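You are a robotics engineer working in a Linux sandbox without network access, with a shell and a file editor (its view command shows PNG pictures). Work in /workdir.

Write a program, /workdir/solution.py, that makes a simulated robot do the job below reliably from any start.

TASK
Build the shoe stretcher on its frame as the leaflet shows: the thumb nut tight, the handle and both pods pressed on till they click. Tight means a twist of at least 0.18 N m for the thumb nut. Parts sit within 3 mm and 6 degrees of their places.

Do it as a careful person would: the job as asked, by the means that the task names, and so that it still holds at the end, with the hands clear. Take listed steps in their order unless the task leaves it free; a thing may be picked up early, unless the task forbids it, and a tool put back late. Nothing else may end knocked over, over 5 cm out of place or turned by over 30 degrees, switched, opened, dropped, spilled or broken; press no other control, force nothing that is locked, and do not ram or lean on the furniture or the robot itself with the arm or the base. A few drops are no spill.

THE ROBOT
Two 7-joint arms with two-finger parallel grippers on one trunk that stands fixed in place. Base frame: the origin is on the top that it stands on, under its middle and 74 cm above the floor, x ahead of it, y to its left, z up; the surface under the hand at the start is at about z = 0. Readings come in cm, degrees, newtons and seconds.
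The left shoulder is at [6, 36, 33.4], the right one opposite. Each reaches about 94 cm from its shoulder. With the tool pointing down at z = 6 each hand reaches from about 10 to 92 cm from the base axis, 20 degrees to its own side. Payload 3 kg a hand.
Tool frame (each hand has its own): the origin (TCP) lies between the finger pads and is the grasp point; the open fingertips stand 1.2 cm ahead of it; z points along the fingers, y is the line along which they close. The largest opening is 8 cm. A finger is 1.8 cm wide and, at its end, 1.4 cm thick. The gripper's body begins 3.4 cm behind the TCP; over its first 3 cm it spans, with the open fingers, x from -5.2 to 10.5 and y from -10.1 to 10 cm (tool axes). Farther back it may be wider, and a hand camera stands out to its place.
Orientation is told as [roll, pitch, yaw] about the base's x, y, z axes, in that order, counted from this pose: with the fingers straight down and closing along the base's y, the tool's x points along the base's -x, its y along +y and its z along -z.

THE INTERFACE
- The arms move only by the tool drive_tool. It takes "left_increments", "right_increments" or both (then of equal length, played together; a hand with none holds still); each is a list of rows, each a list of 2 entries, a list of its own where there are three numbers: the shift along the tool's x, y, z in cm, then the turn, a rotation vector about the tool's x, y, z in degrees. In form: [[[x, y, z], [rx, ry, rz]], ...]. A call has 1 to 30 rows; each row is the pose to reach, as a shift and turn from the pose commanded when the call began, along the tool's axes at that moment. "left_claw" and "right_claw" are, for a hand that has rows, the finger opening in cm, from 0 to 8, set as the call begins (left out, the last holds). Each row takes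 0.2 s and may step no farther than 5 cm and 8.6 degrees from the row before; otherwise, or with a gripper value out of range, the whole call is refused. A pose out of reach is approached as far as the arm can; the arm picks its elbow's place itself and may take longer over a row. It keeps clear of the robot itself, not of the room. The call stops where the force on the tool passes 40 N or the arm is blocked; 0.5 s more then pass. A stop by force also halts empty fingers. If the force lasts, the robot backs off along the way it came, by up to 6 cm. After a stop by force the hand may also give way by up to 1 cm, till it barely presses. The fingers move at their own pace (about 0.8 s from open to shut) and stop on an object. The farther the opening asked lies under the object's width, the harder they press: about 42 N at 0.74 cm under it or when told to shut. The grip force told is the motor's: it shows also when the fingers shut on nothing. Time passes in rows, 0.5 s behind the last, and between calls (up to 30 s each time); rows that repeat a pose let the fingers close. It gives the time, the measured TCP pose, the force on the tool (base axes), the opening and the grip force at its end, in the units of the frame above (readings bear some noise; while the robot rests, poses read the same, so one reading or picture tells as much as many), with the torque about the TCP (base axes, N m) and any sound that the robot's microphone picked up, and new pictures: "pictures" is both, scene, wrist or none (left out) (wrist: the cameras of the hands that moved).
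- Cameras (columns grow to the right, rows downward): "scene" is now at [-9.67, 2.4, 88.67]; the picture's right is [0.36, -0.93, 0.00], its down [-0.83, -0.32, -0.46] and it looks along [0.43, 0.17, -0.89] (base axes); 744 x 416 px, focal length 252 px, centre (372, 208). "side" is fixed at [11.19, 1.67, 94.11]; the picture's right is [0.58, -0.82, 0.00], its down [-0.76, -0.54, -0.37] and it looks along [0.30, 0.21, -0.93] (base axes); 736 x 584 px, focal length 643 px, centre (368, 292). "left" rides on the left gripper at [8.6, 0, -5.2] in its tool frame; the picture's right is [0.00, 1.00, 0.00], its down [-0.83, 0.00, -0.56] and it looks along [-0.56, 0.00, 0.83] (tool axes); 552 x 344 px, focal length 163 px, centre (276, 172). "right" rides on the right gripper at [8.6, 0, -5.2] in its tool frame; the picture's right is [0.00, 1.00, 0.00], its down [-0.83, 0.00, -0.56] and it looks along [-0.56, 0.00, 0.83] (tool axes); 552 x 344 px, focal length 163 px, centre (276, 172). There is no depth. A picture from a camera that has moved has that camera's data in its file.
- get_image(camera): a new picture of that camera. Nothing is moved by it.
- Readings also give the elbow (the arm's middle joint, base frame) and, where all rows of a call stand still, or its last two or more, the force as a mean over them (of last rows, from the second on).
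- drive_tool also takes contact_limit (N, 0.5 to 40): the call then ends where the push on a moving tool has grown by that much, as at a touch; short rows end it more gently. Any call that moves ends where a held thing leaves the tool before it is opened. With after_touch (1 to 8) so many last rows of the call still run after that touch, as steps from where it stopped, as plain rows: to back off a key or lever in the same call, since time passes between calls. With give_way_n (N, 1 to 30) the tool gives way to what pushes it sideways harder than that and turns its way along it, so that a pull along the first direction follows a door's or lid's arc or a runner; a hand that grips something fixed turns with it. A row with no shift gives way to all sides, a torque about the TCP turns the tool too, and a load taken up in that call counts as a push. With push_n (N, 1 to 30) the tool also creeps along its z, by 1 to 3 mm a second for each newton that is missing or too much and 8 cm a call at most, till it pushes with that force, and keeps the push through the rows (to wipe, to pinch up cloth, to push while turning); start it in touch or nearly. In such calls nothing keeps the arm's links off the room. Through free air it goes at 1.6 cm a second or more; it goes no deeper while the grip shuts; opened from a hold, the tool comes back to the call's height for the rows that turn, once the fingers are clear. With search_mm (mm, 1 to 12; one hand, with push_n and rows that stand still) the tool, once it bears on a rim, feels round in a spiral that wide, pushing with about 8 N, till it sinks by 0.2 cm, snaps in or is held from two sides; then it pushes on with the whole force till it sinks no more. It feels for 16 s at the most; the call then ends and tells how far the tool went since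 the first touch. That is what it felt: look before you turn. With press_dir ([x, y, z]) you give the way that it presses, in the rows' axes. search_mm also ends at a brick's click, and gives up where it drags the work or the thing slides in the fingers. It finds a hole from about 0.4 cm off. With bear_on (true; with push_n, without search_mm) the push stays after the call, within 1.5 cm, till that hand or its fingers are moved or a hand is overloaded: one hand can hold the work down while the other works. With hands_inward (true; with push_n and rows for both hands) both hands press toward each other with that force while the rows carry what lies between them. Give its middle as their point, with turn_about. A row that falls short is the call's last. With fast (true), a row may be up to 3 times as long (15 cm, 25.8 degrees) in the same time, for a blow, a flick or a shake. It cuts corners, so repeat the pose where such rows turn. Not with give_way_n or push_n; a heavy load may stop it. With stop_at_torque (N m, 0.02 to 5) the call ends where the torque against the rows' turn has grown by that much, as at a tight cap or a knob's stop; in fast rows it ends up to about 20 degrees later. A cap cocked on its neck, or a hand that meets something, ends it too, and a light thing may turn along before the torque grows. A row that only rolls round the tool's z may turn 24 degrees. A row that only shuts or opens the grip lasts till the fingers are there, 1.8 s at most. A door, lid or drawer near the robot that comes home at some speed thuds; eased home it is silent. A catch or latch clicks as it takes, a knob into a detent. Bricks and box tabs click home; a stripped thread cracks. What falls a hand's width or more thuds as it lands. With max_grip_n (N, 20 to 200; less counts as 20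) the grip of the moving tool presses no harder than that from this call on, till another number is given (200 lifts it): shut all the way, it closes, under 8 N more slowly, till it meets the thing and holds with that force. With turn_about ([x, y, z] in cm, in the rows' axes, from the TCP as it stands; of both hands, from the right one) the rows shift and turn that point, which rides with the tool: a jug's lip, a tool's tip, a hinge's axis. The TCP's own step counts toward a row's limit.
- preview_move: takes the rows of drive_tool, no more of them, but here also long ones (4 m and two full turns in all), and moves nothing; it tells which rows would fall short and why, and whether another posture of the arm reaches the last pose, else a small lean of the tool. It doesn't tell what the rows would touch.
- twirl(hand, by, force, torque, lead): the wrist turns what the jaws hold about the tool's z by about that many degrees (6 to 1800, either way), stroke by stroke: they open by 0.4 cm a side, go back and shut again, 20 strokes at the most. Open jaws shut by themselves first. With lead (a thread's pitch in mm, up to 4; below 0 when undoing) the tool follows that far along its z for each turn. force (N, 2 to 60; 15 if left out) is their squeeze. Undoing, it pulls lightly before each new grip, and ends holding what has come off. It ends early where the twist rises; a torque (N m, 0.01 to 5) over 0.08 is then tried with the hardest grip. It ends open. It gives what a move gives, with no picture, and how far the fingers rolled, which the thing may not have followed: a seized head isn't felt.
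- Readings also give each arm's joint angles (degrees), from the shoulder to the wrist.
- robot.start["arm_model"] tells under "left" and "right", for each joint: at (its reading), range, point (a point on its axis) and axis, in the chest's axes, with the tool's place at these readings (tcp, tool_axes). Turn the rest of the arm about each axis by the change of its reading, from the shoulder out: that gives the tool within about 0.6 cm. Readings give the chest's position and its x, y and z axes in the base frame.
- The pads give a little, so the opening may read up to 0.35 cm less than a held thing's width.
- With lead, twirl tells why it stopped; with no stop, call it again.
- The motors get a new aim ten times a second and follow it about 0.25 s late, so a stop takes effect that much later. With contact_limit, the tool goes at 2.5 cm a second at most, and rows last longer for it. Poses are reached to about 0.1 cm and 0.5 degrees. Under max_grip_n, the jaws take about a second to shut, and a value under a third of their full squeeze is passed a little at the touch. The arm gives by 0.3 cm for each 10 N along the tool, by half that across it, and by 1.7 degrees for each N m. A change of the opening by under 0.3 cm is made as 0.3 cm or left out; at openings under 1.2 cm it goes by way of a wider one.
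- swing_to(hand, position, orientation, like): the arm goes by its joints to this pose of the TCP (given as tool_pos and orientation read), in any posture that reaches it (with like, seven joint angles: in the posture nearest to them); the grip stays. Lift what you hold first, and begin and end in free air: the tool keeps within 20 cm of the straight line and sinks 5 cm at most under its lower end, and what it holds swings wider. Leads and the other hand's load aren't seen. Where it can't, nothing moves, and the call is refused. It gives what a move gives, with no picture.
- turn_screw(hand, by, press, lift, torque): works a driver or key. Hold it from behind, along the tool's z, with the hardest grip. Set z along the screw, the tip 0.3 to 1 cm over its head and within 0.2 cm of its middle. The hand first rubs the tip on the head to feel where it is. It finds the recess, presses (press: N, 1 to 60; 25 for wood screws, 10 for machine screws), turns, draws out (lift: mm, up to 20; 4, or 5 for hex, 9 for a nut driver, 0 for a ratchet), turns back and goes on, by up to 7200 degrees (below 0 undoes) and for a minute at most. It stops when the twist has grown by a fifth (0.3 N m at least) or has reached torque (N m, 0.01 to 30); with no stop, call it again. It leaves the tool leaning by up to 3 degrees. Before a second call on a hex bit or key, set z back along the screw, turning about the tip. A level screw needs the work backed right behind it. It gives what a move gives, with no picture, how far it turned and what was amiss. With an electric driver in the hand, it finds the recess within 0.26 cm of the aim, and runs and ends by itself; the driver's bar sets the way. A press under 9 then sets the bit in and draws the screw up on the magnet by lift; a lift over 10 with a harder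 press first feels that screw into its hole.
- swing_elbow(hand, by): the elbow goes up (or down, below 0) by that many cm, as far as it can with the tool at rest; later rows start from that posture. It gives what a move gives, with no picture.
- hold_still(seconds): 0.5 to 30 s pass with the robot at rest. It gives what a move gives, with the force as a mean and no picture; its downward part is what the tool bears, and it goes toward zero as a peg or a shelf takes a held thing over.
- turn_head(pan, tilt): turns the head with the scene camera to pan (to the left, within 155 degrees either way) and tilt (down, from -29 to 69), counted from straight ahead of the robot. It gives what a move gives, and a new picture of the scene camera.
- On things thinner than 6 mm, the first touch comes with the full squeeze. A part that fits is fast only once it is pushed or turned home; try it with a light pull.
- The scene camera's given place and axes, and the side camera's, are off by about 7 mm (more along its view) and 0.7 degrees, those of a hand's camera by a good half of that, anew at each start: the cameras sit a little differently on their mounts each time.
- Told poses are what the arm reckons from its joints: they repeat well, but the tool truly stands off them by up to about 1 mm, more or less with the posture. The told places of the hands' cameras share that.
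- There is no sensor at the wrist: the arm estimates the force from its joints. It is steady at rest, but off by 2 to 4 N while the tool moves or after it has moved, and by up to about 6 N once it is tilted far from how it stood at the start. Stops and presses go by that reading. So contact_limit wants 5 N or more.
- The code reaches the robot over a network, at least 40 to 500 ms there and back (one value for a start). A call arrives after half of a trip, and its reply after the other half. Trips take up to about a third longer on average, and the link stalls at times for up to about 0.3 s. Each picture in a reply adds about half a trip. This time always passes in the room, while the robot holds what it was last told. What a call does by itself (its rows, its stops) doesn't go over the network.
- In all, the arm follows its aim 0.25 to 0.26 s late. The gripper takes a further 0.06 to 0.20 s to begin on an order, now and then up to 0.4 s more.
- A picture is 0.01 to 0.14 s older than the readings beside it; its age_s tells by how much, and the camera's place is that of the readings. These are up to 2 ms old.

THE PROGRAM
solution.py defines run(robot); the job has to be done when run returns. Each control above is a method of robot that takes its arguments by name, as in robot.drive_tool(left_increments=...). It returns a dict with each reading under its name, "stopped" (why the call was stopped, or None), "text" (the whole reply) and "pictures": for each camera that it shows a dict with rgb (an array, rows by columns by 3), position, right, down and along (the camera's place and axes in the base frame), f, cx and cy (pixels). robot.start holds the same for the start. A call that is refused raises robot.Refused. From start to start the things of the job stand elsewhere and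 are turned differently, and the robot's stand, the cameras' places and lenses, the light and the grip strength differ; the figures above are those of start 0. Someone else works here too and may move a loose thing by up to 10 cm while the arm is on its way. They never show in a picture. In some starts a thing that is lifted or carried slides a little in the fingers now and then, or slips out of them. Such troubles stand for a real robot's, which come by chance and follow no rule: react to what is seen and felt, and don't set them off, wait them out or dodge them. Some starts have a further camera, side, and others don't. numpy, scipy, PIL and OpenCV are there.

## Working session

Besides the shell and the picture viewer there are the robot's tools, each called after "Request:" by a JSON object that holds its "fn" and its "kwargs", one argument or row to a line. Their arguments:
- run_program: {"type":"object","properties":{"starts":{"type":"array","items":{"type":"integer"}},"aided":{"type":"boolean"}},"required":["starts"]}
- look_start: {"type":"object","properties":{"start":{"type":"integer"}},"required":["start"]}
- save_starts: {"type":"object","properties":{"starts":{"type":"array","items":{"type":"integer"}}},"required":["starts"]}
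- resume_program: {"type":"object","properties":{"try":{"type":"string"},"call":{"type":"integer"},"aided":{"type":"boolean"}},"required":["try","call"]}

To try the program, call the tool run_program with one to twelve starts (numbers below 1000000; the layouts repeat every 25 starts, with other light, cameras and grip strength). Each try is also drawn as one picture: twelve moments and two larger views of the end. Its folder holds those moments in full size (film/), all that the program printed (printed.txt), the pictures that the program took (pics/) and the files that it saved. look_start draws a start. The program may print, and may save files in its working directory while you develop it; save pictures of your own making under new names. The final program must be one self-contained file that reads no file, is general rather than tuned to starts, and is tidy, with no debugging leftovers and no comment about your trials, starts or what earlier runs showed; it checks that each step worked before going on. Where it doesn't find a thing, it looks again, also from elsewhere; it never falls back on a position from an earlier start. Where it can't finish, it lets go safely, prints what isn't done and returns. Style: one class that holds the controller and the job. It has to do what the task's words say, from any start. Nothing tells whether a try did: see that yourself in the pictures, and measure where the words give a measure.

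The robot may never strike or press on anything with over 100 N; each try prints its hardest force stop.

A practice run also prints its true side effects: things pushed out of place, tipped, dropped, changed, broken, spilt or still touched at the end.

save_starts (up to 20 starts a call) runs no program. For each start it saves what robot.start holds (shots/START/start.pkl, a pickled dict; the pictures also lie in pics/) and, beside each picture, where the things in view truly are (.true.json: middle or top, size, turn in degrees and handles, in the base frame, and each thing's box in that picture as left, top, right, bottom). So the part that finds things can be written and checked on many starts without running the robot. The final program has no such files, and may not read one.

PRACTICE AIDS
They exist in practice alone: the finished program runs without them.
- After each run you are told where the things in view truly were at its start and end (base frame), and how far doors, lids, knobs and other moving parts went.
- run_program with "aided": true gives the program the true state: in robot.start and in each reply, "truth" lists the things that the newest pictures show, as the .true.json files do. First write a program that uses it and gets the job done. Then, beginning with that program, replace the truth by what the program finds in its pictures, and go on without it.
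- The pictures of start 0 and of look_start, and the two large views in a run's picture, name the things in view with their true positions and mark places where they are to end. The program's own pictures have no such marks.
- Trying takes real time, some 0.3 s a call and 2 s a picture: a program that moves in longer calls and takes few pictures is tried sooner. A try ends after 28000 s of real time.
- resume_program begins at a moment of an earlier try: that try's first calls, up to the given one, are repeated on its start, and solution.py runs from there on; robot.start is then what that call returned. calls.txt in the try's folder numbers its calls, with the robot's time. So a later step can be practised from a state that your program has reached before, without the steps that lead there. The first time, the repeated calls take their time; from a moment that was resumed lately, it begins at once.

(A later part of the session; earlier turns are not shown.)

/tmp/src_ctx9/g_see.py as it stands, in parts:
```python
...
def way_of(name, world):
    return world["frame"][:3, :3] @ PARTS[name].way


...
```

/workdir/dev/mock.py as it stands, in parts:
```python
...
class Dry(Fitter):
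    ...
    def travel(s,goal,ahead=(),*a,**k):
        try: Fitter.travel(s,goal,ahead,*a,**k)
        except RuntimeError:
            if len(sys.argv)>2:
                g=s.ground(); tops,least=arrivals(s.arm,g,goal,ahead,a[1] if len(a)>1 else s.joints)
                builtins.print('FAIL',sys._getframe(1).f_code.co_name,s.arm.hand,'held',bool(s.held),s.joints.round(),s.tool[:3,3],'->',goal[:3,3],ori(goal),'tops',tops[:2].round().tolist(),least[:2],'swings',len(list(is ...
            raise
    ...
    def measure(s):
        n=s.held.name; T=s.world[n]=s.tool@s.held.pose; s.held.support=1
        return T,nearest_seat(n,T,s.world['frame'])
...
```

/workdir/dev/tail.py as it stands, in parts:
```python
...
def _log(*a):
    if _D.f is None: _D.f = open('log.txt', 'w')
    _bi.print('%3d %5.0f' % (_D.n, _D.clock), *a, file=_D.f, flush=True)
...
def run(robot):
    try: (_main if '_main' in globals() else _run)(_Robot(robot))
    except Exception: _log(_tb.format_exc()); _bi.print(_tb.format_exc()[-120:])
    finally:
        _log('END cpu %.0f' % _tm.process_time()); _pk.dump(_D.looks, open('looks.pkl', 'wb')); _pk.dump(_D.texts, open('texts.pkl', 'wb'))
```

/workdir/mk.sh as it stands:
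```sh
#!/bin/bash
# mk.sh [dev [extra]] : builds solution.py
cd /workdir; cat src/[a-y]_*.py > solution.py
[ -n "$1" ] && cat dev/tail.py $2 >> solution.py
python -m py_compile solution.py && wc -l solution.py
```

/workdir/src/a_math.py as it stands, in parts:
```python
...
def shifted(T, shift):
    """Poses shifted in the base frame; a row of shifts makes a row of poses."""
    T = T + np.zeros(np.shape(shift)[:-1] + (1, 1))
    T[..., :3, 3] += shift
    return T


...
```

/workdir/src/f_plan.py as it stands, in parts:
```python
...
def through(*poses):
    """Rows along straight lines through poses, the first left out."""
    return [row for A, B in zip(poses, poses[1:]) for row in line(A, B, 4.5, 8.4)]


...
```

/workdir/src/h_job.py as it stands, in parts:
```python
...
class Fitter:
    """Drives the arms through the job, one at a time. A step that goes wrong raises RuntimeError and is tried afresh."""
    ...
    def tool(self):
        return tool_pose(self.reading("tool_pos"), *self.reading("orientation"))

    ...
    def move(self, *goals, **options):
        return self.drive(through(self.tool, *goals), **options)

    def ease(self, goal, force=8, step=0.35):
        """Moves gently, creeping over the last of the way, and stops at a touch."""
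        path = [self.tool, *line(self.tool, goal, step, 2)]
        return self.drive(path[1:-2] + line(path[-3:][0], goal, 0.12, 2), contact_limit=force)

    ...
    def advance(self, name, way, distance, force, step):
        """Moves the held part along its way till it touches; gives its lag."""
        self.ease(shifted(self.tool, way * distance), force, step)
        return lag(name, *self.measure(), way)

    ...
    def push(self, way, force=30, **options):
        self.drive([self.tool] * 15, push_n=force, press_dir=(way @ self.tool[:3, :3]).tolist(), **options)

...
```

```bash
cd /workdir; cat src/d_vision.py | sed -n 1,215p
```

```text
# ---------------------------------------------------------------- pictures

PALM_ROW = 286
NOTHING = np.zeros((0, 3, 3))

# Ranges of brightness, warmth (red against blue) and purple (both against green), as logarithms against the table top.
PAINTS = {
    "wood": [(-2, 2), (0.07, 0.42), (-0.12, 0.08)],
    "steel": [(-0.9, 2), (-0.6, -0.17), (0, 0.25)],
    "white": [(-0.35, 2), (-0.5, -0.12), (0, 0.2)],
    "black": [(-3, -0.05), (-0.7, -0.2), (0.02, 0.28)],
    "brass": [(-2, 2), (0.2, 1.5), (-1, -0.14)],
    "blue": [(-2, 2), (-2, -0.62), (0.1, 0.6)],
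    "red": [(-3, 1), (0.1, 2), (0.4, 2)],
}


def camera_pose(picture):
    T = pose(picture["position"])
    T[:3, :3] = Rotation.from_matrix(np.transpose([picture[k] for k in ("right", "down", "along")])).as_matrix()
    return T


def project(view, points):
    local = (points - view.camera[:3, 3]) @ view.camera[:3, :3]
    return view.centre + view.f * local[..., :2] / np.maximum(local[..., 2:], 1)


def sample(image, pixels, method=cv2.INTER_LINEAR):
    """Values at any array of pixels; zero outside of the picture."""
    flat = pixels.reshape(-1, 2).astype(np.float32)
    rows = np.resize(flat, (len(flat) // 256 + 1, 256, 2))
    values = cv2.remap(image, rows, None, method).reshape(-1, *image.shape[2:])
    return values[:len(flat)].reshape(pixels.shape[:-1] + image.shape[2:])


def fingers(opening):
    """The two fingers as solids in the tool frame."""
    levels = ((1.15, 0.9, 0, 1.6), (-0.6, 0.95, 0, 1.7), (-2.4, 1.1, 0.7, 2.9), (-3.4, 1.1, 0.7, 2.9))
    return [np.array([box(-x, x, side * (opening / 2 + inner), side * (opening / 2 + outer), z, z)[0]
                      for z, x, inner, outer in levels]) for side in (-1, 1)]


def tints(image):
    red, green, blue = cv2.split(np.log(cv2.GaussianBlur(image, (0, 0), 0.8) + 12))
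    light = (red + green + blue) / 3
    tint = cv2.merge([light, red - blue + 0.12 * light, red + blue - 2 * green])
    middle = tint[:215:4, 60:-60:4].reshape(-1, 3)
    low, high = np.percentile(middle[:, 1], [40, 80])
    return tint - np.median(middle[(middle[:, 1] >= low) & (middle[:, 1] <= high)], 0)


def ridges(tint):
    """For each pixel, how clearly an edge runs near it, as a vector of the doubled angle of its normal."""
    dx, dy = (cv2.Sobel(tint, -1, *order, scale=1 / 8) * np.float32([1, 1.5, 1.5]) for order in ((1, 0), (0, 1)))
    doubled = np.dstack([(dx * dx - dy * dy).sum(2), (2 * dx * dy).sum(2)])
    return cv2.GaussianBlur(doubled / (norm(doubled, axis=2, keepdims=True) + 0.04 ** 2), (0, 0), 1.3)


def paint_map(view, paint):
    """For each pixel, how well it fits a paint and whether it is free. Washed-out pixels tell nothing about the pale paints."""
    if paint not in view.paints:
        low, high = np.float32(PAINTS[paint]).T
        inside = np.minimum(view.tint - low, high - view.tint) / np.float32([0.5, 0.1, 0.08])
        fits = np.clip(inside + 0.5, 0, 1).prod(2)
        if paint not in ("black", "blue", "red"):
            fits = np.maximum(fits, np.clip((view.image.max(2) - 238) / 25, 0, 0.5))
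        view.paints[paint] = np.dstack([fits * view.free, view.free])
    return view.paints[paint]


def make_view(picture, tool, opening, mount):
    image = picture["rgb"].astype(np.float32)
    solids = [carry(tool, rings) for rings in fingers(opening)]
    view = Record(image=image, tint=tints(image), paints={}, tool=tool, camera=tool @ mount, f=picture["f"],
                  centre=np.array([picture["cx"], picture["cy"]]) - 0.5,
                  fingers=np.concatenate([faces(rings)[0] for rings in solids]))
    free = np.zeros(image.shape[:2], np.uint8)
    free[:PALM_ROW] = 1
    for rings in solids:
        cv2.fillConvexPoly(free, cv2.convexHull(project(view, rings.reshape(-1, 3)).astype(np.int32)), 0)
    view.free = cv2.erode(free, np.ones((5, 5), np.uint8)).astype(np.float32)
    view.ridges = np.dstack([ridges(view.tint) * view.free[..., None], view.free])
    return view


def worth(view, points):
    """How much a picture tells about points: nothing where they are covered or far off."""
    distance = norm(points - view.camera[:3, 3], axis=-1)
    return sample(view.free, project(view, points)) * np.clip((58 - distance) / 40, 0, 1) ** 2


# ---------------------------------------------------------------- measuring a pose

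def drawn(edges, eye):
    """Which edge samples show as an outline or a crease, from one eye or from rows of them (the thing's axes)."""
    eye = np.float32(np.insert(eye, 3, 1, axis=-1) / norm(eye - edges.point.mean(0), axis=-1, keepdims=True))
    left, right = eye @ edges.left, eye @ edges.right
    return (left * right < 0) | (np.minimum(left, right) > edges.least)


def hidden(eye, points, triangles, slack):
    """Which points lie more than slack behind a triangle."""
    corners = (triangles - eye).astype(np.float32)
    normal = np.cross(corners[:, 1] - corners[:, 0], corners[:, 2] - corners[:, 0])
    depth = (normal * corners[:, 0]).sum(1)
    corners, normal, depth = corners[depth < 0], normal[depth < 0], depth[depth < 0]
    ray = points - eye
    ray = (ray * (1 - slack / norm(ray, axis=1))[:, None]).astype(np.float32)
    hit = ray @ normal.T < depth
    for i in range(3):
        hit &= ray @ np.cross(corners[:, i], corners[:, i - 2]).T < 0
    return hit.any(1)


def edge_near(view, pixels, normal, reach):
    """How far along the normals the likeliest edges lie, each within its reach, and their contrast."""
    steps = np.arange(-reach.max(initial=2) - 1, reach.max(initial=2) + 1.01, 0.5)
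    beside = normal[:, ::-1] * (1, -1) * np.array([-0.8, 0, 0.8])[:, None, None]
    profile = sample(view.image, (pixels + beside)[:, :, None] + steps[:, None] * normal[:, None], cv2.INTER_CUBIC).mean(0)
    change = profile[:, 2:] - profile[:, :-2]
    slope = np.sqrt((change ** 2).mean(2) + 4 * change.var(2))
    peak = (slope[:, 1:-1] >= slope[:, :-2]) & (slope[:, 1:-1] > slope[:, 2:])
    peak &= np.abs(steps[2:-2]) <= reach[:, None]
    merit = peak * np.sqrt(slope[:, 1:-1]) * np.exp(-0.5 * (steps[2:-2] / (0.8 * reach[:, None])) ** 2)
    best, rows = merit.argmax(1), np.arange(len(pixels))
    before, top, after = (slope[rows, best + k] for k in range(3))
    offset = steps[best + 2] + 0.5 * np.clip(0.5 * (before - after) / (before - 2 * top + after - 1e-9), -0.5, 0.5)
    return offset, peak.any(1) * top / (profile.mean((1, 2)) + 25)


def match(shape, T, view, covers, reach):
    """Pairs a thing's edges with those of a picture; reach is in cm at the thing."""
    edges, eye = shape.fine, view.camera[:3, 3]
    index = np.flatnonzero(drawn(edges, carry(inv(T), eye)))
    points = carry(T, edges.point[index])
    pixels = project(view, points)
    depth = (points - eye) @ view.camera[:3, 2]
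    tangent = (project(view, points + 0.05 * edges.tangent[index] @ T[:3, :3].T) - pixels) / 0.05
    length = norm(tangent, axis=1) * edges.length[index]
    keep = (pixels > 5).all(1) & (pixels < (view.image.shape[1] - 6, PALM_ROW)).all(1) & (depth > 2) & (length > 0.3)
    keep[keep] = ~hidden(eye, points[keep], carry(T, shape.triangles), np.where(edges.is_rim[index[keep]], 1.3, 0.25))
    corners = project(view, covers)
    covers = covers[(corners.max(1) > pixels.min(0, initial=999)).all(1) & (corners.min(1) < pixels.max(0, initial=0)).all(1)]
    keep[keep] = ~hidden(eye, points[keep], np.concatenate([view.fingers, covers]), 0.15)
    points, pixels, depth, normal = points[keep], pixels[keep], depth[keep], unit(tangent[keep])[:, ::-1] * (1, -1)
    span = np.round(np.clip(reach * view.f / np.maximum(depth, 5), 2, 16))
    offset, contrast = edge_near(view, pixels, normal, span)
    slope = np.c_[view.f * normal, -(normal * (pixels - view.centre)).sum(1)] / depth[:, None]
    return Record(points=points, pixels=pixels, slope=slope @ view.camera[:3, :3].T, offset=offset,
                  length=np.minimum(length[keep], 4) / 4, sure=np.minimum(contrast / 0.09, 1) ** 2,
                  tolerance=span / 4)


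def joined(matches):
    return Record(**{key: np.concatenate([vars(m)[key] for m in matches]) for key in vars(matches[0])})


def rates(found, frame):
    """Pixels that matched edges move for each cm and degree of a step in the given frame."""
    slope = found.slope @ frame[:3, :3]
    return np.c_[slope, np.radians(np.cross(carry(inv(frame), found.points), slope))]


def best_step(J, found, pull, spread):
    """Robust least squares with a prior that lies at pull."""
    step = np.zeros(len(spread))
    for power in (1, 1, 1, 2, 2, 2):
        weight = found.length * found.sure / (1 + ((found.offset - J @ step) / found.tolerance) ** 2) ** power
        step = np.linalg.solve((J.T * weight) @ J + np.diag(spread ** -2.0), (J.T * weight) @ found.offset + pull / spread ** 2)
    return step


def correction(things, views, spread, reaches, pivot):
    """The motion that fits things (shape, pose, covers) to the pictures. Spread: its likely size in the axes of the pivot."""
    total = np.eye(4)
    for reach in reaches:
        motion = pivot @ total @ inv(pivot)
        found = joined([match(shape, motion @ T, view, covers, reach) for (shape, T, covers), view in product(things, views)])
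        total = nudge(best_step(rates(found, pivot), found, -step_of(total), np.array(spread, float))) @ total
    return pivot @ total @ inv(pivot)


def refine(shape, T, views, covers, spread, reaches, pivot=None):
    pivot = pose(carry(T, shape.centre)) if pivot is None else pivot
    return correction([(shape, T, covers)], views, spread, reaches, pivot) @ T


def support(shape, T, views, covers):
    """The share of a thing's edges that the pictures bear out."""
    found = joined([match(shape, T, view, covers, 0.3) for view in views])
    return (found.length * found.sure * np.exp(-found.offset ** 2 / 2)).sum() / (found.length.sum() + 1)


def adjust(frame, views, mount, told, reaches):
    """Fits the frame's pose and the camera's mount together; also tells how well they fit."""
    level = at_height(pose(frame[:3, 3], yaw=heading(frame)), 0)
    for reach in (*reaches, None):
        for view in views:
            view.camera = view.tool @ mount
        if reach is None:
            return support(SHAPES["frame"], frame, views, NOTHING), frame, mount
        matches = [match(SHAPES["frame"], frame, view, NOTHING, reach) for view in views]
        found = joined(matches)
        J = np.c_[rates(found, frame), -np.concatenate([rates(m, view.camera) for m, view in zip(matches, views)])]
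        step = best_step(J, found, np.r_[step_of(inv(frame) @ level), step_of(inv(mount) @ told)],
                         np.array([3, 3, 0.02, 0.1, 0.1, 10, 0.4, 0.4, 0.6, 0.4, 0.4, 0.4]))
        frame, mount = frame @ nudge(step[:6]), mount @ nudge(step[6:])


# ---------------------------------------------------------------- finding a thing

def likeness(shape, poses, views):
```

```bash
cd /workdir; cat > dev/x_search.py <<'E'

class _Feeler(Fitter):
    def insert(s, name, move):
        if name not in s.tested and name != "handle":
            s.tested.add(name)
            item, way = PARTS[name], way_of(name, s.world)
            before = shifted(move.put, -way * (item.gate + GATE_GAP + RUN_UP - item.drop))
            s.travel(before, through(before, move.put))
            inside = item.gate - item.entry
            for k in range(7 if name in SOCKETS else 3):
                a = s.luck.uniform(0, 6.28); r = 0.24 if name in SOCKETS else 0.33
                probe = np.insert((r * np.cos(a), r * np.sin(a)), np.abs(item.way).argmax(), 0)
                aside = s.world["frame"][:3, :3] @ probe
                left = s.aim(name, way, aside)
                first = s.advance(name, way, left - inside, 7, 0.15); t0 = s.tool; left = first; why = ''
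                if first > inside + 0.25:
                    s.push(way, 10, search_mm=4); why = (s.state["stopped"] or '')[30:75]
                    left = lag(name, *s.measure(), way)
                _log('FEEL', name, aside.round(2), 'first %.2f then %.2f' % (first, left), 'went', (s.tool[:3, 3] - t0[:3, 3]).round(2), why)
                if name in s.fast or s.clicks > s.seen: s.seen = s.clicks; break
                s.ease(shifted(s.tool, -way * (item.gate + GATE_GAP + RUN_UP - left)), 15)
        Fitter.insert(s, name, move)
        s.seen = s.clicks
    def finish(s, name):
        Fitter.finish(s, name); s.seen = s.clicks
def _main(robot):
    me = _Feeler(robot)
    me.luck = np.random.default_rng(int(robot.start["pictures"]["left"]["rgb"].sum()))
    me.tested = set(); me.seen = 0
    me.run()
E
./mk.sh dev dev/x_search.py
```

```text
2063 solution.py
```

Request:
{"fn": "run_program", "kwargs": {
  "starts": [326,343,347],
  "aided": true
}}

```text
start 326: the program ran to its end; ended at 1536 s after 670 calls; force stops 0; side effects: none; picture: runs/036_start326/film.png
truly, at the start (base frame, cm): left toe half middle [46.1, 3.6, 2.2], turned -88.0 degrees; right toe half middle [23.9, 3.3, 2.2], turned -97.0 degrees; heel block middle [38.8, 43.5, 2.2], turned -154.0 degrees; cone spindle middle [27.8, 25.8, 2.6], turned 88.0 degrees; knurled wheel middle [49.8, 35.5, 3.4], turned 148.0 degrees; yoke plate middle [49.9, 29.2, 1.8], turned -89.0 degrees; thumb nut middle [46.7, 15.4, 1.1], turned 96.0 degrees; stretcher handle middle [28.3, 39.5, 2.6], turned 88.0 degrees; white bunion pod middle [29.6, 9.7, 0.8], turned -5.0 degrees; blue bunion pod middle [36.8, -6.9, 0.8], turned 134.0 degrees; green strap end middle [33.7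, 61.6, 0.6], turned -90.0 degrees; green strap middle [43.5, 61.5, 0.4]; red strap end middle [35.6, 67.6, 0.6], turned -90.0 degrees; red strap middle [43.5, 67.6, 0.4]; green strap end middle [53.3, 61.6, 0.6], turned -90.0 degrees; red strap end middle [51.4, 67.6, 0.6], turned -90.0 degrees
truly, at the end (base frame, cm): left toe half middle [38.7, 8.4, 3.6], turned -90.0 degrees; right toe half middle [34.2, 8.4, 3.6], turned -90.0 degrees; heel block middle [36.5, 22.0, 3.6], turned -90.0 degrees; cone spindle middle [36.5, 21.1, 3.8], turned 0.0 degrees; knurled wheel middle [36.5, 27.2, 3.7], turned 0.0 degrees; yoke plate middle [36.5, 11.6, 5.9], turned -90.0 degrees; thumb nut middle [36.5, 10.6, 6.8], turned 115.0 degrees; stretcher handle middle [36.5, 30.4, 3.8], turned 3.0 degrees; white bunion pod middle [38.9, 7.4, 4.3], turned -79.0 degrees; blue bunion pod middle [34.0, 6.4, 4.0], turned -136.0 degrees; stretcher frame middle [36.5, 14.7, 4.0], turned -90.0 degrees; spindle rest middle [27.9, 29.3, 1.2], turned -92.0 degrees; pale lift middle [36.3, -18.0, 0.4], turned -95.0 degrees; fittings board middle [50.0, 25.5, 1.0], turned -89.0 degrees; dark lift middle [27.5, -17.9, 0.4], turned -83.0 degrees; leaflet middle [64.6, 17.0, 13.3], turned -90.0 degrees
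670 The shoe stretcher is built.

start 343: the program ran to its end; ended at 1237 s after 661 calls; force stops 0; side effects: none; picture: runs/036_start343/film.png
truly, at the start (base frame, cm): left toe half middle [50.4, -2.0, 2.2], turned -101.0 degrees; right toe half middle [26.8, -1.4, 2.2], turned -64.0 degrees; heel block middle [51.9, 39.6, 2.2], turned -166.0 degrees; cone spindle middle [27.7, 20.5, 2.6], turned 98.0 degrees; knurled wheel middle [50.1, 29.6, 3.4], turned 90.0 degrees; yoke plate middle [50.1, 23.3, 1.8], turned -90.0 degrees; thumb nut middle [41.7, 33.4, 0.7], turned -71.0 degrees; stretcher handle middle [25.8, 34.1, 2.6], turned 98.0 degrees; white bunion pod middle [16.6, 9.7, 0.8], turned -8.0 degrees; blue bunion pod middle [34.2, 29.5, 0.8], turned 93.0 degrees; leaflet middle [64.6, 12.0, 13.3], turned -90.0 degrees; stretcher frame middle [36.5, 9.8, 4.0], turned -90.0 degrees; green strap middle [43.5, 56.5, 0.4]; green strap end middle [53.3, 56.6, 0.6], turned -90.0 degrees; green strap end middle [33.7, 56.6, 0.6], turned -90.0 degrees; fittings board middle [50.1, 19.6, 1.0], turned -90.0 degrees
truly, at the end (base frame, cm): left toe half middle [38.7, 3.3, 3.6], turned -91.0 degrees; right toe half middle [34.2, 3.3, 3.6], turned -90.0 degrees; heel block middle [36.6, 17.0, 3.6], turned -91.0 degrees; cone spindle middle [36.5, 16.1, 3.8], turned 179.0 degrees; knurled wheel middle [36.6, 22.2, 3.7], turned 0.0 degrees; yoke plate middle [36.5, 6.6, 5.9], turned -90.0 degrees; thumb nut middle [36.5, 5.6, 6.8], turned -141.0 degrees; stretcher handle middle [36.6, 25.4, 3.8], turned 180.0 degrees; white bunion pod middle [38.9, 2.3, 4.3], turned -77.0 degrees; blue bunion pod middle [34.0, 1.4, 4.0],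 turned -132.0 degrees; stretcher frame middle [36.5, 9.7, 4.0], turned -90.0 degrees; spindle rest middle [27.2, 24.0, 1.2], turned -82.0 degrees; pale lift middle [36.3, -23.0, 0.4], turned -95.0 degrees; fittings board middle [50.1, 19.6, 1.0], turned -90.0 degrees; dark lift middle [27.5, -22.9, 0.4], turned -83.0 degrees; leaflet middle [64.6, 12.0, 13.3], turned -90.0 degrees
661 The shoe stretcher is built.

start 347: the program ran to its end; ended at 1377 s after 640 calls; force stops 0; side effects: none; picture: runs/036_start347/film.png
truly, at the start (base frame, cm): left toe half middle [49.1, -10.3, 2.2], turned -105.0 degrees; right toe half middle [23.9, -6.3, 2.2], turned -86.0 degrees; heel block middle [46.9, 38.0, 2.2], turned 0.0 degrees; cone spindle middle [26.6, 22.1, 2.6], turned 98.0 degrees; knurled wheel middle [47.5, 27.8, 3.4], turned 91.0 degrees; yoke plate middle [47.6, 21.4, 1.8], turned -89.0 degrees; thumb nut middle [20.7, 5.8, 0.7], turned -39.0 degrees; stretcher handle middle [24.7, 35.8, 2.6], turned 98.0 degrees; white bunion pod middle [32.8, -11.7, 0.8], turned -37.0 degrees; blue bunion pod middle [41.6, 18.3, 0.8], turned 116.0 degrees; green strap end middle [53.3, 56.6, 0.6], turned -90.0 degrees; green strap middle [43.5, 56.5, 0.4]; red strap end middle [51.4, 62.6, 0.6], turned -90.0 degrees; red strap middle [43.5, 62.6, 0.4]; green strap end middle [33.7, 56.6, 0.6], turned -90.0 degrees; leaflet middle [64.6, 12.0, 13.3], turned -90.0 degrees
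truly, at the end (base frame, cm): left toe half middle [38.9, 3.4, 3.6], turned -90.0 degrees; right toe half middle [34.3, 3.4, 3.6], turned -90.0 degrees; heel block middle [36.5, 17.1, 3.6], turned -90.0 degrees; cone spindle middle [36.5, 16.2, 3.8], turned 1.0 degrees; knurled wheel middle [36.4, 22.2, 3.7], turned 180.0 degrees; yoke plate middle [36.6, 6.7, 5.9], turned -90.0 degrees; thumb nut middle [36.5, 5.7, 6.8], turned -100.0 degrees; stretcher handle middle [36.4, 25.4, 3.8], turned -180.0 degrees; white bunion pod middle [39.1, 2.5, 4.3], turned -77.0 degrees; blue bunion pod middle [34.1, 1.4, 4.0], turned -95.0 degrees; stretcher frame middle [36.5, 9.8, 4.0], turned -90.0 degrees; fittings board middle [47.6, 17.7, 1.0], turned -89.0 degrees; pale lift middle [36.3, -23.0, 0.4], turned -95.0 degrees; dark lift middle [27.5, -22.9, 0.4], turned -83.0 degrees; spindle rest middle [26.1, 25.4, 1.2], turned -82.0 degrees; leaflet middle [64.9, 12.3, 13.3], turned -89.0 degrees
640 The shoe stretcher is built.
```

```bash
cd /workdir && ls && ls runs | tail -5 && grep FEEL runs/036_*/log.txt | cut -c1-400
```

```text
__pycache__
dev
mk.sh
pics
runs
shots
solution.py
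src
start0
t_truth.py
035_start323
035_start324
036_start326
036_start343
036_start347
runs/036_start326/log.txt: 83   240 FEEL left half [0.32 0.09 0.  ] first 4.94 then 4.10 went [ 0.06 -0.13 -1.63]  it sank and bears again, or is held from two
runs/036_start326/log.txt: 95   265 FEEL left half [-0.06 -0.32 -0.  ] first 4.87 then 4.09 went [-0.08  0.42 -1.53]  it sank and bears again, or is held from two
runs/036_start326/log.txt:157   381 FEEL right half [-0.27 -0.2  -0.  ] first 4.75 then 3.76 went [ 0.16 -0.26 -1.89]  it sank and bears again, or is held from two
runs/036_start326/log.txt:228   525 FEEL spindle [ 0.29 -0.16  0.  ] first 1.57 then -0.01 went [-0.39 -0.13 -1.57] : it sank and bears again, or is held from tw
runs/036_start326/log.txt:236   542 FEEL spindle [-0.   -0.33 -0.  ] first 1.22 then -0.16 went [-0.01  0.34 -1.27] : it sank and bears again, or is held from tw
runs/036_start326/log.txt:246   558 FEEL spindle [-0.28  0.18 -0.  ] first 2.38 then -0.13 went [ 0.18 -0.07 -2.52] : it sank and bears again, or is held from tw
runs/036_start326/log.txt:282   622 FEEL heel [ 0.24 -0.22  0.  ] first 4.19 then -0.01 went [-0.25  0.26 -4.21]  it sank and bears again, or is held from two
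runs/036_start326/log.txt:290   646 FEEL heel [-0.21  0.26 -0.  ] first 4.17 then 0.00 went [ 0.39 -0.19 -4.2 ]  it sank and bears again, or is held from two
runs/036_start326/log.txt:304   669 FEEL heel [0.1  0.31 0.  ] first 4.17 then 0.02 went [-0.02 -0.23 -4.18]  it sank and bears again, or is held from two
runs/036_start326/log.txt:335   722 FEEL yoke [0.27 0.19 0.  ] first 1.11 then 0.17 went [-0.26 -0.11 -0.92]  it sank and bears again, or is held from two
runs/036_start326/log.txt:343   736 FEEL yoke [ 0.25 -0.22  0.  ] first 1.12 then 0.20 went [-0.14  0.27 -0.9 ]  it sank and bears again, or is held from two
runs/036_start326/log.txt:351   750 FEEL yoke [ 0.23 -0.24  0.  ] first 1.13 then 0.16 went [-0.24  0.29 -0.96]  it sank and bears again, or is held from two
runs/036_start326/log.txt:374   785 FEEL nut [ 0.28 -0.17  0.  ] first 0.80 then 0.80 went [0. 0. 0.] 
runs/036_start326/log.txt:382   794 FEEL nut [ 0.17 -0.28 -0.  ] first 0.75 then 0.75 went [0. 0. 0.] 
runs/036_start326/log.txt:388   802 FEEL nut [-0.02 -0.33 -0.  ] first 0.75 then 0.75 went [0. 0. 0.] 
runs/036_start326/log.txt:424  1044 FEEL wheel [ 0.27 -0.   -0.19] first 3.03 then 3.02 went [-0.11 -0.02 -0.09] 
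runs/036_start326/log.txt:432  1061 FEEL wheel [ 0.23 -0.    0.23] first 3.01 then -0.27 went [-0.31 -3.29  0.  ]  it sank and bears again, or is held from two
runs/036_start326/log.txt:440  1090 FEEL wheel [ 0.3  -0.   -0.15] first 3.03 then 3.03 went [-0.1   0.   -0.06] 
runs/036_start326/log.txt:492  1212 FEEL white pod [-0.24  0.04 -0.  ] first 1.01 then 0.28 went [ 0.1  -0.16 -0.71] : it sank and bears again, or is held from tw
runs/036_start326/log.txt:500  1227 FEEL white pod [-0.19 -0.14 -0.  ] first 1.01 then 0.32 went [ 0.28  0.11 -0.75] : it sank and bears again, or is held from tw
runs/036_start326/log.txt:506  1236 FEEL white pod [ 0.05 -0.23 -0.  ] first 0.38 then 0.38 went [0. 0. 0.] 
runs/036_start326/log.txt:514  1252 FEEL white pod [0.1  0.22 0.  ] first 1.08 then 0.29 went [-0.31 -0.27 -0.75] : it sank and bears again, or is held from tw
runs/036_start326/log.txt:524  1267 FEEL white pod [-0.24  0.04 -0.  ] first 1.03 then 0.36 went [ 0.17 -0.14 -0.68] : it sank and bears again, or is held from tw
runs/036_start326/log.txt:532  1281 FEEL white pod [-0.24 -0.04 -0.  ] first 1.03 then 0.34 went [ 0.23 -0.01 -0.71] : it sank and bears again, or is held from tw
runs/036_start326/log.txt:540  1295 FEEL white pod [-0.15  0.18 -0.  ] first 1.04 then 0.35 went [ 0.04 -0.23 -0.7 ] : it sank and bears again, or is held from tw
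runs/036_start326/log.txt:598  1408 FEEL blue pod [0.22 0.09 0.  ] first 0.80 then 0.15 went [-0.22  0.16 -0.64] 
runs/036_start326/log.txt:606  1422 FEEL blue pod [-0.21  0.12 -0.  ] first 0.90 then 0.16 went [ 0.23 -0.11 -0.76]  it sank and bears again, or is held from two
runs/036_start326/log.txt:614  1436 FEEL blue pod [-0.21 -0.12 -0.  ] first 0.92 then 0.16 went [ 0.29 -0.01 -0.76]  it sank and bears again, or is held from two
runs/036_start326/log.txt:622  1450 FEEL blue pod [ 0.2  -0.13  0.  ] first 0.92 then 0.16 went [-0.24  0.06 -0.76]  it sank and bears again, or is held from two
runs/036_start326/log.txt:630  1465 FEEL blue pod [-0.19 -0.14 -0.  ] first 0.92 then 0.16 went [ 0.29  0.07 -0.75]  it sank and bears again, or is held from two
runs/036_start326/log.txt:640  1484 FEEL blue pod [ 0.18 -0.16  0.  ] first 0.75 then 0.16 went [-0.07  0.09 -0.62]  it sank and bears again, or is held from two
runs/036_start326/log.txt:648  1498 FEEL blue pod [0.23 0.06 0.  ] first 0.91 then 0.17 went [-0.14 -0.08 -0.73]  it sank and bears again, or is held from two
runs/036_start343/log.txt: 66   167 FEEL left half [0.3  0.13 0.  ] first 4.92 then 4.09 went [ 0.14 -0.17 -1.66]  it sank and bears again, or is held from two
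runs/036_start343/log.txt: 74   180 FEEL left half [ 0.15 -0.29  0.  ] first 4.78 then 3.43 went [ 0.03  0.15 -1.73]  it sank and bears again, or is held from two
runs/036_start343/log.txt:141   268 FEEL right half [0.27 0.19 0.  ] first 4.73 then 4.16 went [-0.19 -0.24 -1.59]  it sank and bears again, or is held from two
runs/036_start343/log.txt:193   351 FEEL spindle [-0.33 -0.03 -0.  ] first 0.78 then 0.78 went [0. 0. 0.] 
runs/036_start343/log.txt:203   364 FEEL spindle [-0.    0.33  0.  ] first 2.34 then 1.06 went [ 0.05 -0.02 -1.67] : it sank and bears again, or is held from tw
runs/036_start343/log.txt:211   375 FEEL spindle [0.33 0.03 0.  ] first 1.36 then -0.02 went [-0.2  -0.12 -1.33] : it sank and bears again, or is held from tw
runs/036_start343/log.txt:300   485 FEEL heel [ 0.   -0.33 -0.  ] first 4.24 then 0.07 went [-0.07  0.37 -4.19]  it sank and bears again, or is held from two
runs/036_start343/log.txt:310   500 FEEL heel [0.03 0.33 0.  ] first 4.04 then 0.07 went [-0.11 -0.08 -4.04]  it sank and bears again, or is held from two
runs/036_start343/log.txt:318   514 FEEL heel [0.11 0.31 0.  ] first 4.11 then 0.08 went [-0.12 -0.1  -4.08]  it sank and bears again, or is held from two
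runs/036_start343/log.txt:345   556 FEEL yoke [0.29 0.16 0.  ] first 1.15 then 0.17 went [-0.39 -0.02 -0.98]  it sank and bears again, or is held from two
runs/036_start343/log.txt:353   568 FEEL yoke [0.16 0.29 0.  ] first 1.16 then 0.13 went [-0.18 -0.22 -1.02]  it sank and bears again, or is held from two
runs/036_start343/log.txt:361   580 FEEL yoke [-0.1   0.32  0.  ] first 1.14 then 0.16 went [ 0.05 -0.26 -0.97]  it sank and bears again, or is held from two
runs/036_start343/log.txt:384   609 FEEL nut [-0.21  0.25 -0.  ] first 0.83 then 0.83 went [0. 0. 0.] 
runs/036_start343/log.txt:390   615 FEEL nut [0.26 0.21 0.  ] first 0.80 then 0.80 went [0. 0. 0.] 
runs/036_start343/log.txt:396   622 FEEL nut [ 0.09 -0.32 -0.  ] first 0.78 then 0.78 went [0. 0. 0.] 
runs/036_start343/log.txt:432   833 FEEL wheel [ 0.11 -0.    0.31] first 3.00 then -0.30 went [ 0.02 -3.3  -0.23]  it sank and bears again, or is held from two
runs/036_start343/log.txt:440   854 FEEL wheel [ 0.3  -0.   -0.13] first 3.00 then -0.30 went [-0.47 -3.32  0.16]  it sank and bears again, or is held from two
runs/036_start343/log.txt:448   880 FEEL wheel [ 0.19 -0.   -0.27] first 3.01 then 3.00 went [-0.04  0.   -0.02] 
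runs/036_start343/log.txt:510   987 FEEL white pod [-0.23  0.07 -0.  ] first 1.08 then 0.33 went [ 0.21 -0.13 -0.76]  it sank and bears again, or is held from two
runs/036_start343/log.txt:522  1002 FEEL white pod [0.16 0.18 0.  ] first 1.11 then 0.36 went [-0.24 -0.14 -0.76]  it sank and bears again, or is held from two
runs/036_start343/log.txt:530  1027 FEEL white pod [-0.22 -0.1  -0.  ] first 0.92 then 0.31 went [ 0.2  -0.18 -0.62] 
runs/036_start343/log.txt:538  1042 FEEL white pod [ 0.19 -0.15  0.  ] first 1.09 then 0.37 went [-0.29 -0.1  -0.69]  it sank and bears again, or is held from two
runs/036_start343/log.txt:546  1062 FEEL white pod [-0.17  0.16 -0.  ] first 1.18 then 0.38 went [ 0.37 -0.3  -0.83]  it sank and bears again, or is held from two
runs/036_start343/log.txt:552  1069 FEEL white pod [ 0.04 -0.24 -0.  ] first 0.46 then 0.46 went [0. 0. 0.] 
runs/036_start343/log.txt:558  1076 FEEL white pod [-0.   -0.24 -0.  ] first 0.44 then 0.44 went [0. 0. 0.] 
runs/036_start343/log.txt:593  1135 FEEL blue pod [-0.23  0.07 -0.  ] first 0.91 then 0.21 went [ 0.18 -0.04 -0.76]  it sank and bears again, or is held from two
runs/036_start343/log.txt:601  1148 FEEL blue pod [ 0.01 -0.24 -0.  ] first 0.96 then 0.18 went [ 0.05  0.23 -0.75]  it sank and bears again, or is held from two
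runs/036_start343/log.txt:609  1161 FEEL blue pod [-0.24  0.04 -0.  ] first 0.92 then 0.18 went [ 0.3  -0.05 -0.72]  it sank and bears again, or is held from two
runs/036_start343/log.txt:617  1173 FEEL blue pod [0.1  0.22 0.  ] first 0.94 then 0.21 went [-0.08 -0.24 -0.72]  it sank and bears again, or is held from two
runs/036_start343/log.txt:629  1186 FEEL blue pod [ 0.24 -0.01  0.  ] first 0.78 then 0.16 went [ 0.04 -0.13 -0.58]  it sank and bears again, or is held from two
runs/036_start343/log.txt:637  1198 FEEL blue pod [ 0.09 -0.22 -0.  ] first 0.89 then 0.17 went [ 0.02  0.16 -0.72]  it sank and bears again, or is held from two
runs/036_start343/log.txt:645  1211 FEEL blue pod [-0.23  0.06 -0.  ] first 0.90 then 0.20 went [ 0.2  -0.1  -0.74]  it sank and bears again, or is held from two
runs/036_start347/log.txt: 55   148 FEEL left half [-0.17  0.28 -0.  ] first 4.92 then 4.08 went [ 0.16 -0.4  -1.67]  it sank and bears again, or is held from two
runs/036_start347/log.txt: 63   162 FEEL left half [ 0.33 -0.05  0.  ] first 4.88 then 4.09 went [-0.01  0.15 -1.67]  it sank and bears again, or is held from two
runs/036_start347/log.txt:124   281 FEEL right half [-0.32 -0.07  0.  ] first 4.73 then 4.33 went [-0.14  0.11 -1.3 ]  it sank and bears again, or is held from two
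runs/036_start347/log.txt:187   386 FEEL spindle [-0.07  0.32 -0.  ] first 2.23 then 1.27 went [ 0.04 -0.1  -1.54] : it sank and bears again, or is held from tw
runs/036_start347/log.txt:197   404 FEEL spindle [-0.14 -0.3   0.  ] first 1.39 then 0.38 went [-0.03  0.09 -1.11] : it sank and bears again, or is held from tw
runs/036_start347/log.txt:248   490 FEEL heel [ 0.23  0.24 -0.  ] first 4.17 then -0.01 went [-0.26 -0.17 -4.17]  it sank and bears again, or is held from two
runs/036_start347/log.txt:256   507 FEEL heel [ 0.27 -0.19  0.  ] first 4.18 then -0.02 went [-0.25  0.25 -4.24]  it sank and bears again, or is held from two
runs/036_start347/log.txt:266   526 FEEL heel [-0.12 -0.31  0.  ] first 4.18 then 0.00 went [ 0.09  0.37 -4.24]  it sank and bears again, or is held from two
runs/036_start347/log.txt:293   569 FEEL yoke [-0.02  0.33 -0.  ] first 1.10 then 0.21 went [ 0.   -0.32 -0.95]  it sank and bears again, or is held from two
runs/036_start347/log.txt:301   582 FEEL yoke [ 0.04  0.33 -0.  ] first 1.13 then 0.21 went [-0.07 -0.18 -0.94]  it sank and bears again, or is held from two
runs/036_start347/log.txt:309   596 FEEL yoke [-0.02 -0.33  0.  ] first 1.10 then 0.22 went [-0.02  0.46 -0.88]  it sank and bears again, or is held from two
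runs/036_start347/log.txt:336   630 FEEL nut [-0.18 -0.28  0.  ] first 0.79 then 0.79 went [0. 0. 0.] 
runs/036_start347/log.txt:342   636 FEEL nut [-0.04 -0.33  0.  ] first 0.78 then 0.78 went [0. 0. 0.] 
runs/036_start347/log.txt:348   643 FEEL nut [-0.29 -0.15  0.  ] first 0.77 then 0.77 went [0. 0. 0.] 
runs/036_start347/log.txt:386   858 FEEL wheel [-0.28 -0.    0.17] first 3.11 then -0.20 went [ 0.35 -3.31  0.02]  it sank and bears again, or is held from two
runs/036_start347/log.txt:394   886 FEEL wheel [ 0.15  0.   -0.29] first 3.04 then 3.04 went [-0.1   0.   -0.06] 
runs/036_start347/log.txt:404   913 FEEL wheel [-0.31 -0.   -0.11] first 3.02 then 3.05 went [-0.03 -0.01 -0.12] 
runs/036_start347/log.txt:470  1055 FEEL white pod [ 0.21  0.11 -0.  ] first 0.93 then 0.25 went [-0.2  -0.18 -0.7 ]  it sank and bears again, or is held from two
runs/036_start347/log.txt:478  1068 FEEL white pod [ 0.08  0.23 -0.  ] first 0.94 then 0.25 went [-0.05 -0.27 -0.68]  it sank and bears again, or is held from two
runs/036_start347/log.txt:486  1082 FEEL white pod [ 0.12 -0.21  0.  ] first 0.95 then 0.25 went [-0.14  0.23 -0.69]  it sank and bears again, or is held from two
runs/036_start347/log.txt:494  1094 FEEL white pod [ 0.22 -0.09  0.  ] first 0.94 then 0.23 went [-0.26  0.05 -0.71]  it sank and bears again, or is held from two
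runs/036_start347/log.txt:502  1107 FEEL white pod [-0.22  0.11 -0.  ] first 0.92 then 0.22 went [ 0.26 -0.06 -0.72]  it sank and bears again, or is held from two
runs/036_start347/log.txt:510  1118 FEEL white pod [-0.03 -0.24  0.  ] first 0.79 then 0.21 went [-0.04 -0.04 -0.59]  it sank and bears again, or is held from two
runs/036_start347/log.txt:516  1126 FEEL white pod [-0.07 -0.23  0.  ] first 0.45 then 0.45 went [0. 0. 0.] 
runs/036_start347/log.txt:570  1263 FEEL blue pod [ 0.11 -0.21  0.  ] first 0.77 then 0.06 went [-0.07  0.25 -0.71]  it sank and bears again, or is held from two
runs/036_start347/log.txt:578  1275 FEEL blue pod [ 0.22  0.1  -0.  ] first 0.74 then 0.07 went [-0.15 -0.1  -0.67]  it sank and bears again, or is held from two
runs/036_start347/log.txt:588  1290 FEEL blue pod [-0.13 -0.2   0.  ] first 0.75 then 0.06 went [ 0.17  0.14 -0.73]  it sank and bears again, or is held from two
runs/036_start347/log.txt:598  1306 FEEL blue pod [ 0.17  0.17 -0.  ] first 0.73 then 0.03 went [-0.28 -0.2  -0.71]  it sank and bears again, or is held from two
runs/036_start347/log.txt:610  1324 FEEL blue pod [-0.02 -0.24  0.  ] first 0.73 then 0.02 went [ 0.08  0.24 -0.72]  it sank and bears again, or is held from two
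runs/036_start347/log.txt:618  1338 FEEL blue pod [ 0.08 -0.23  0.  ] first 0.71 then -0.07 went [-0.07  0.22 -0.71]  it sank and bears again, or is held from two
runs/036_start347/log.txt:624  1346 FEEL blue pod [-0.   -0.24  0.  ] first 0.62 then 0.62 went [0. 0. 0.] 
```

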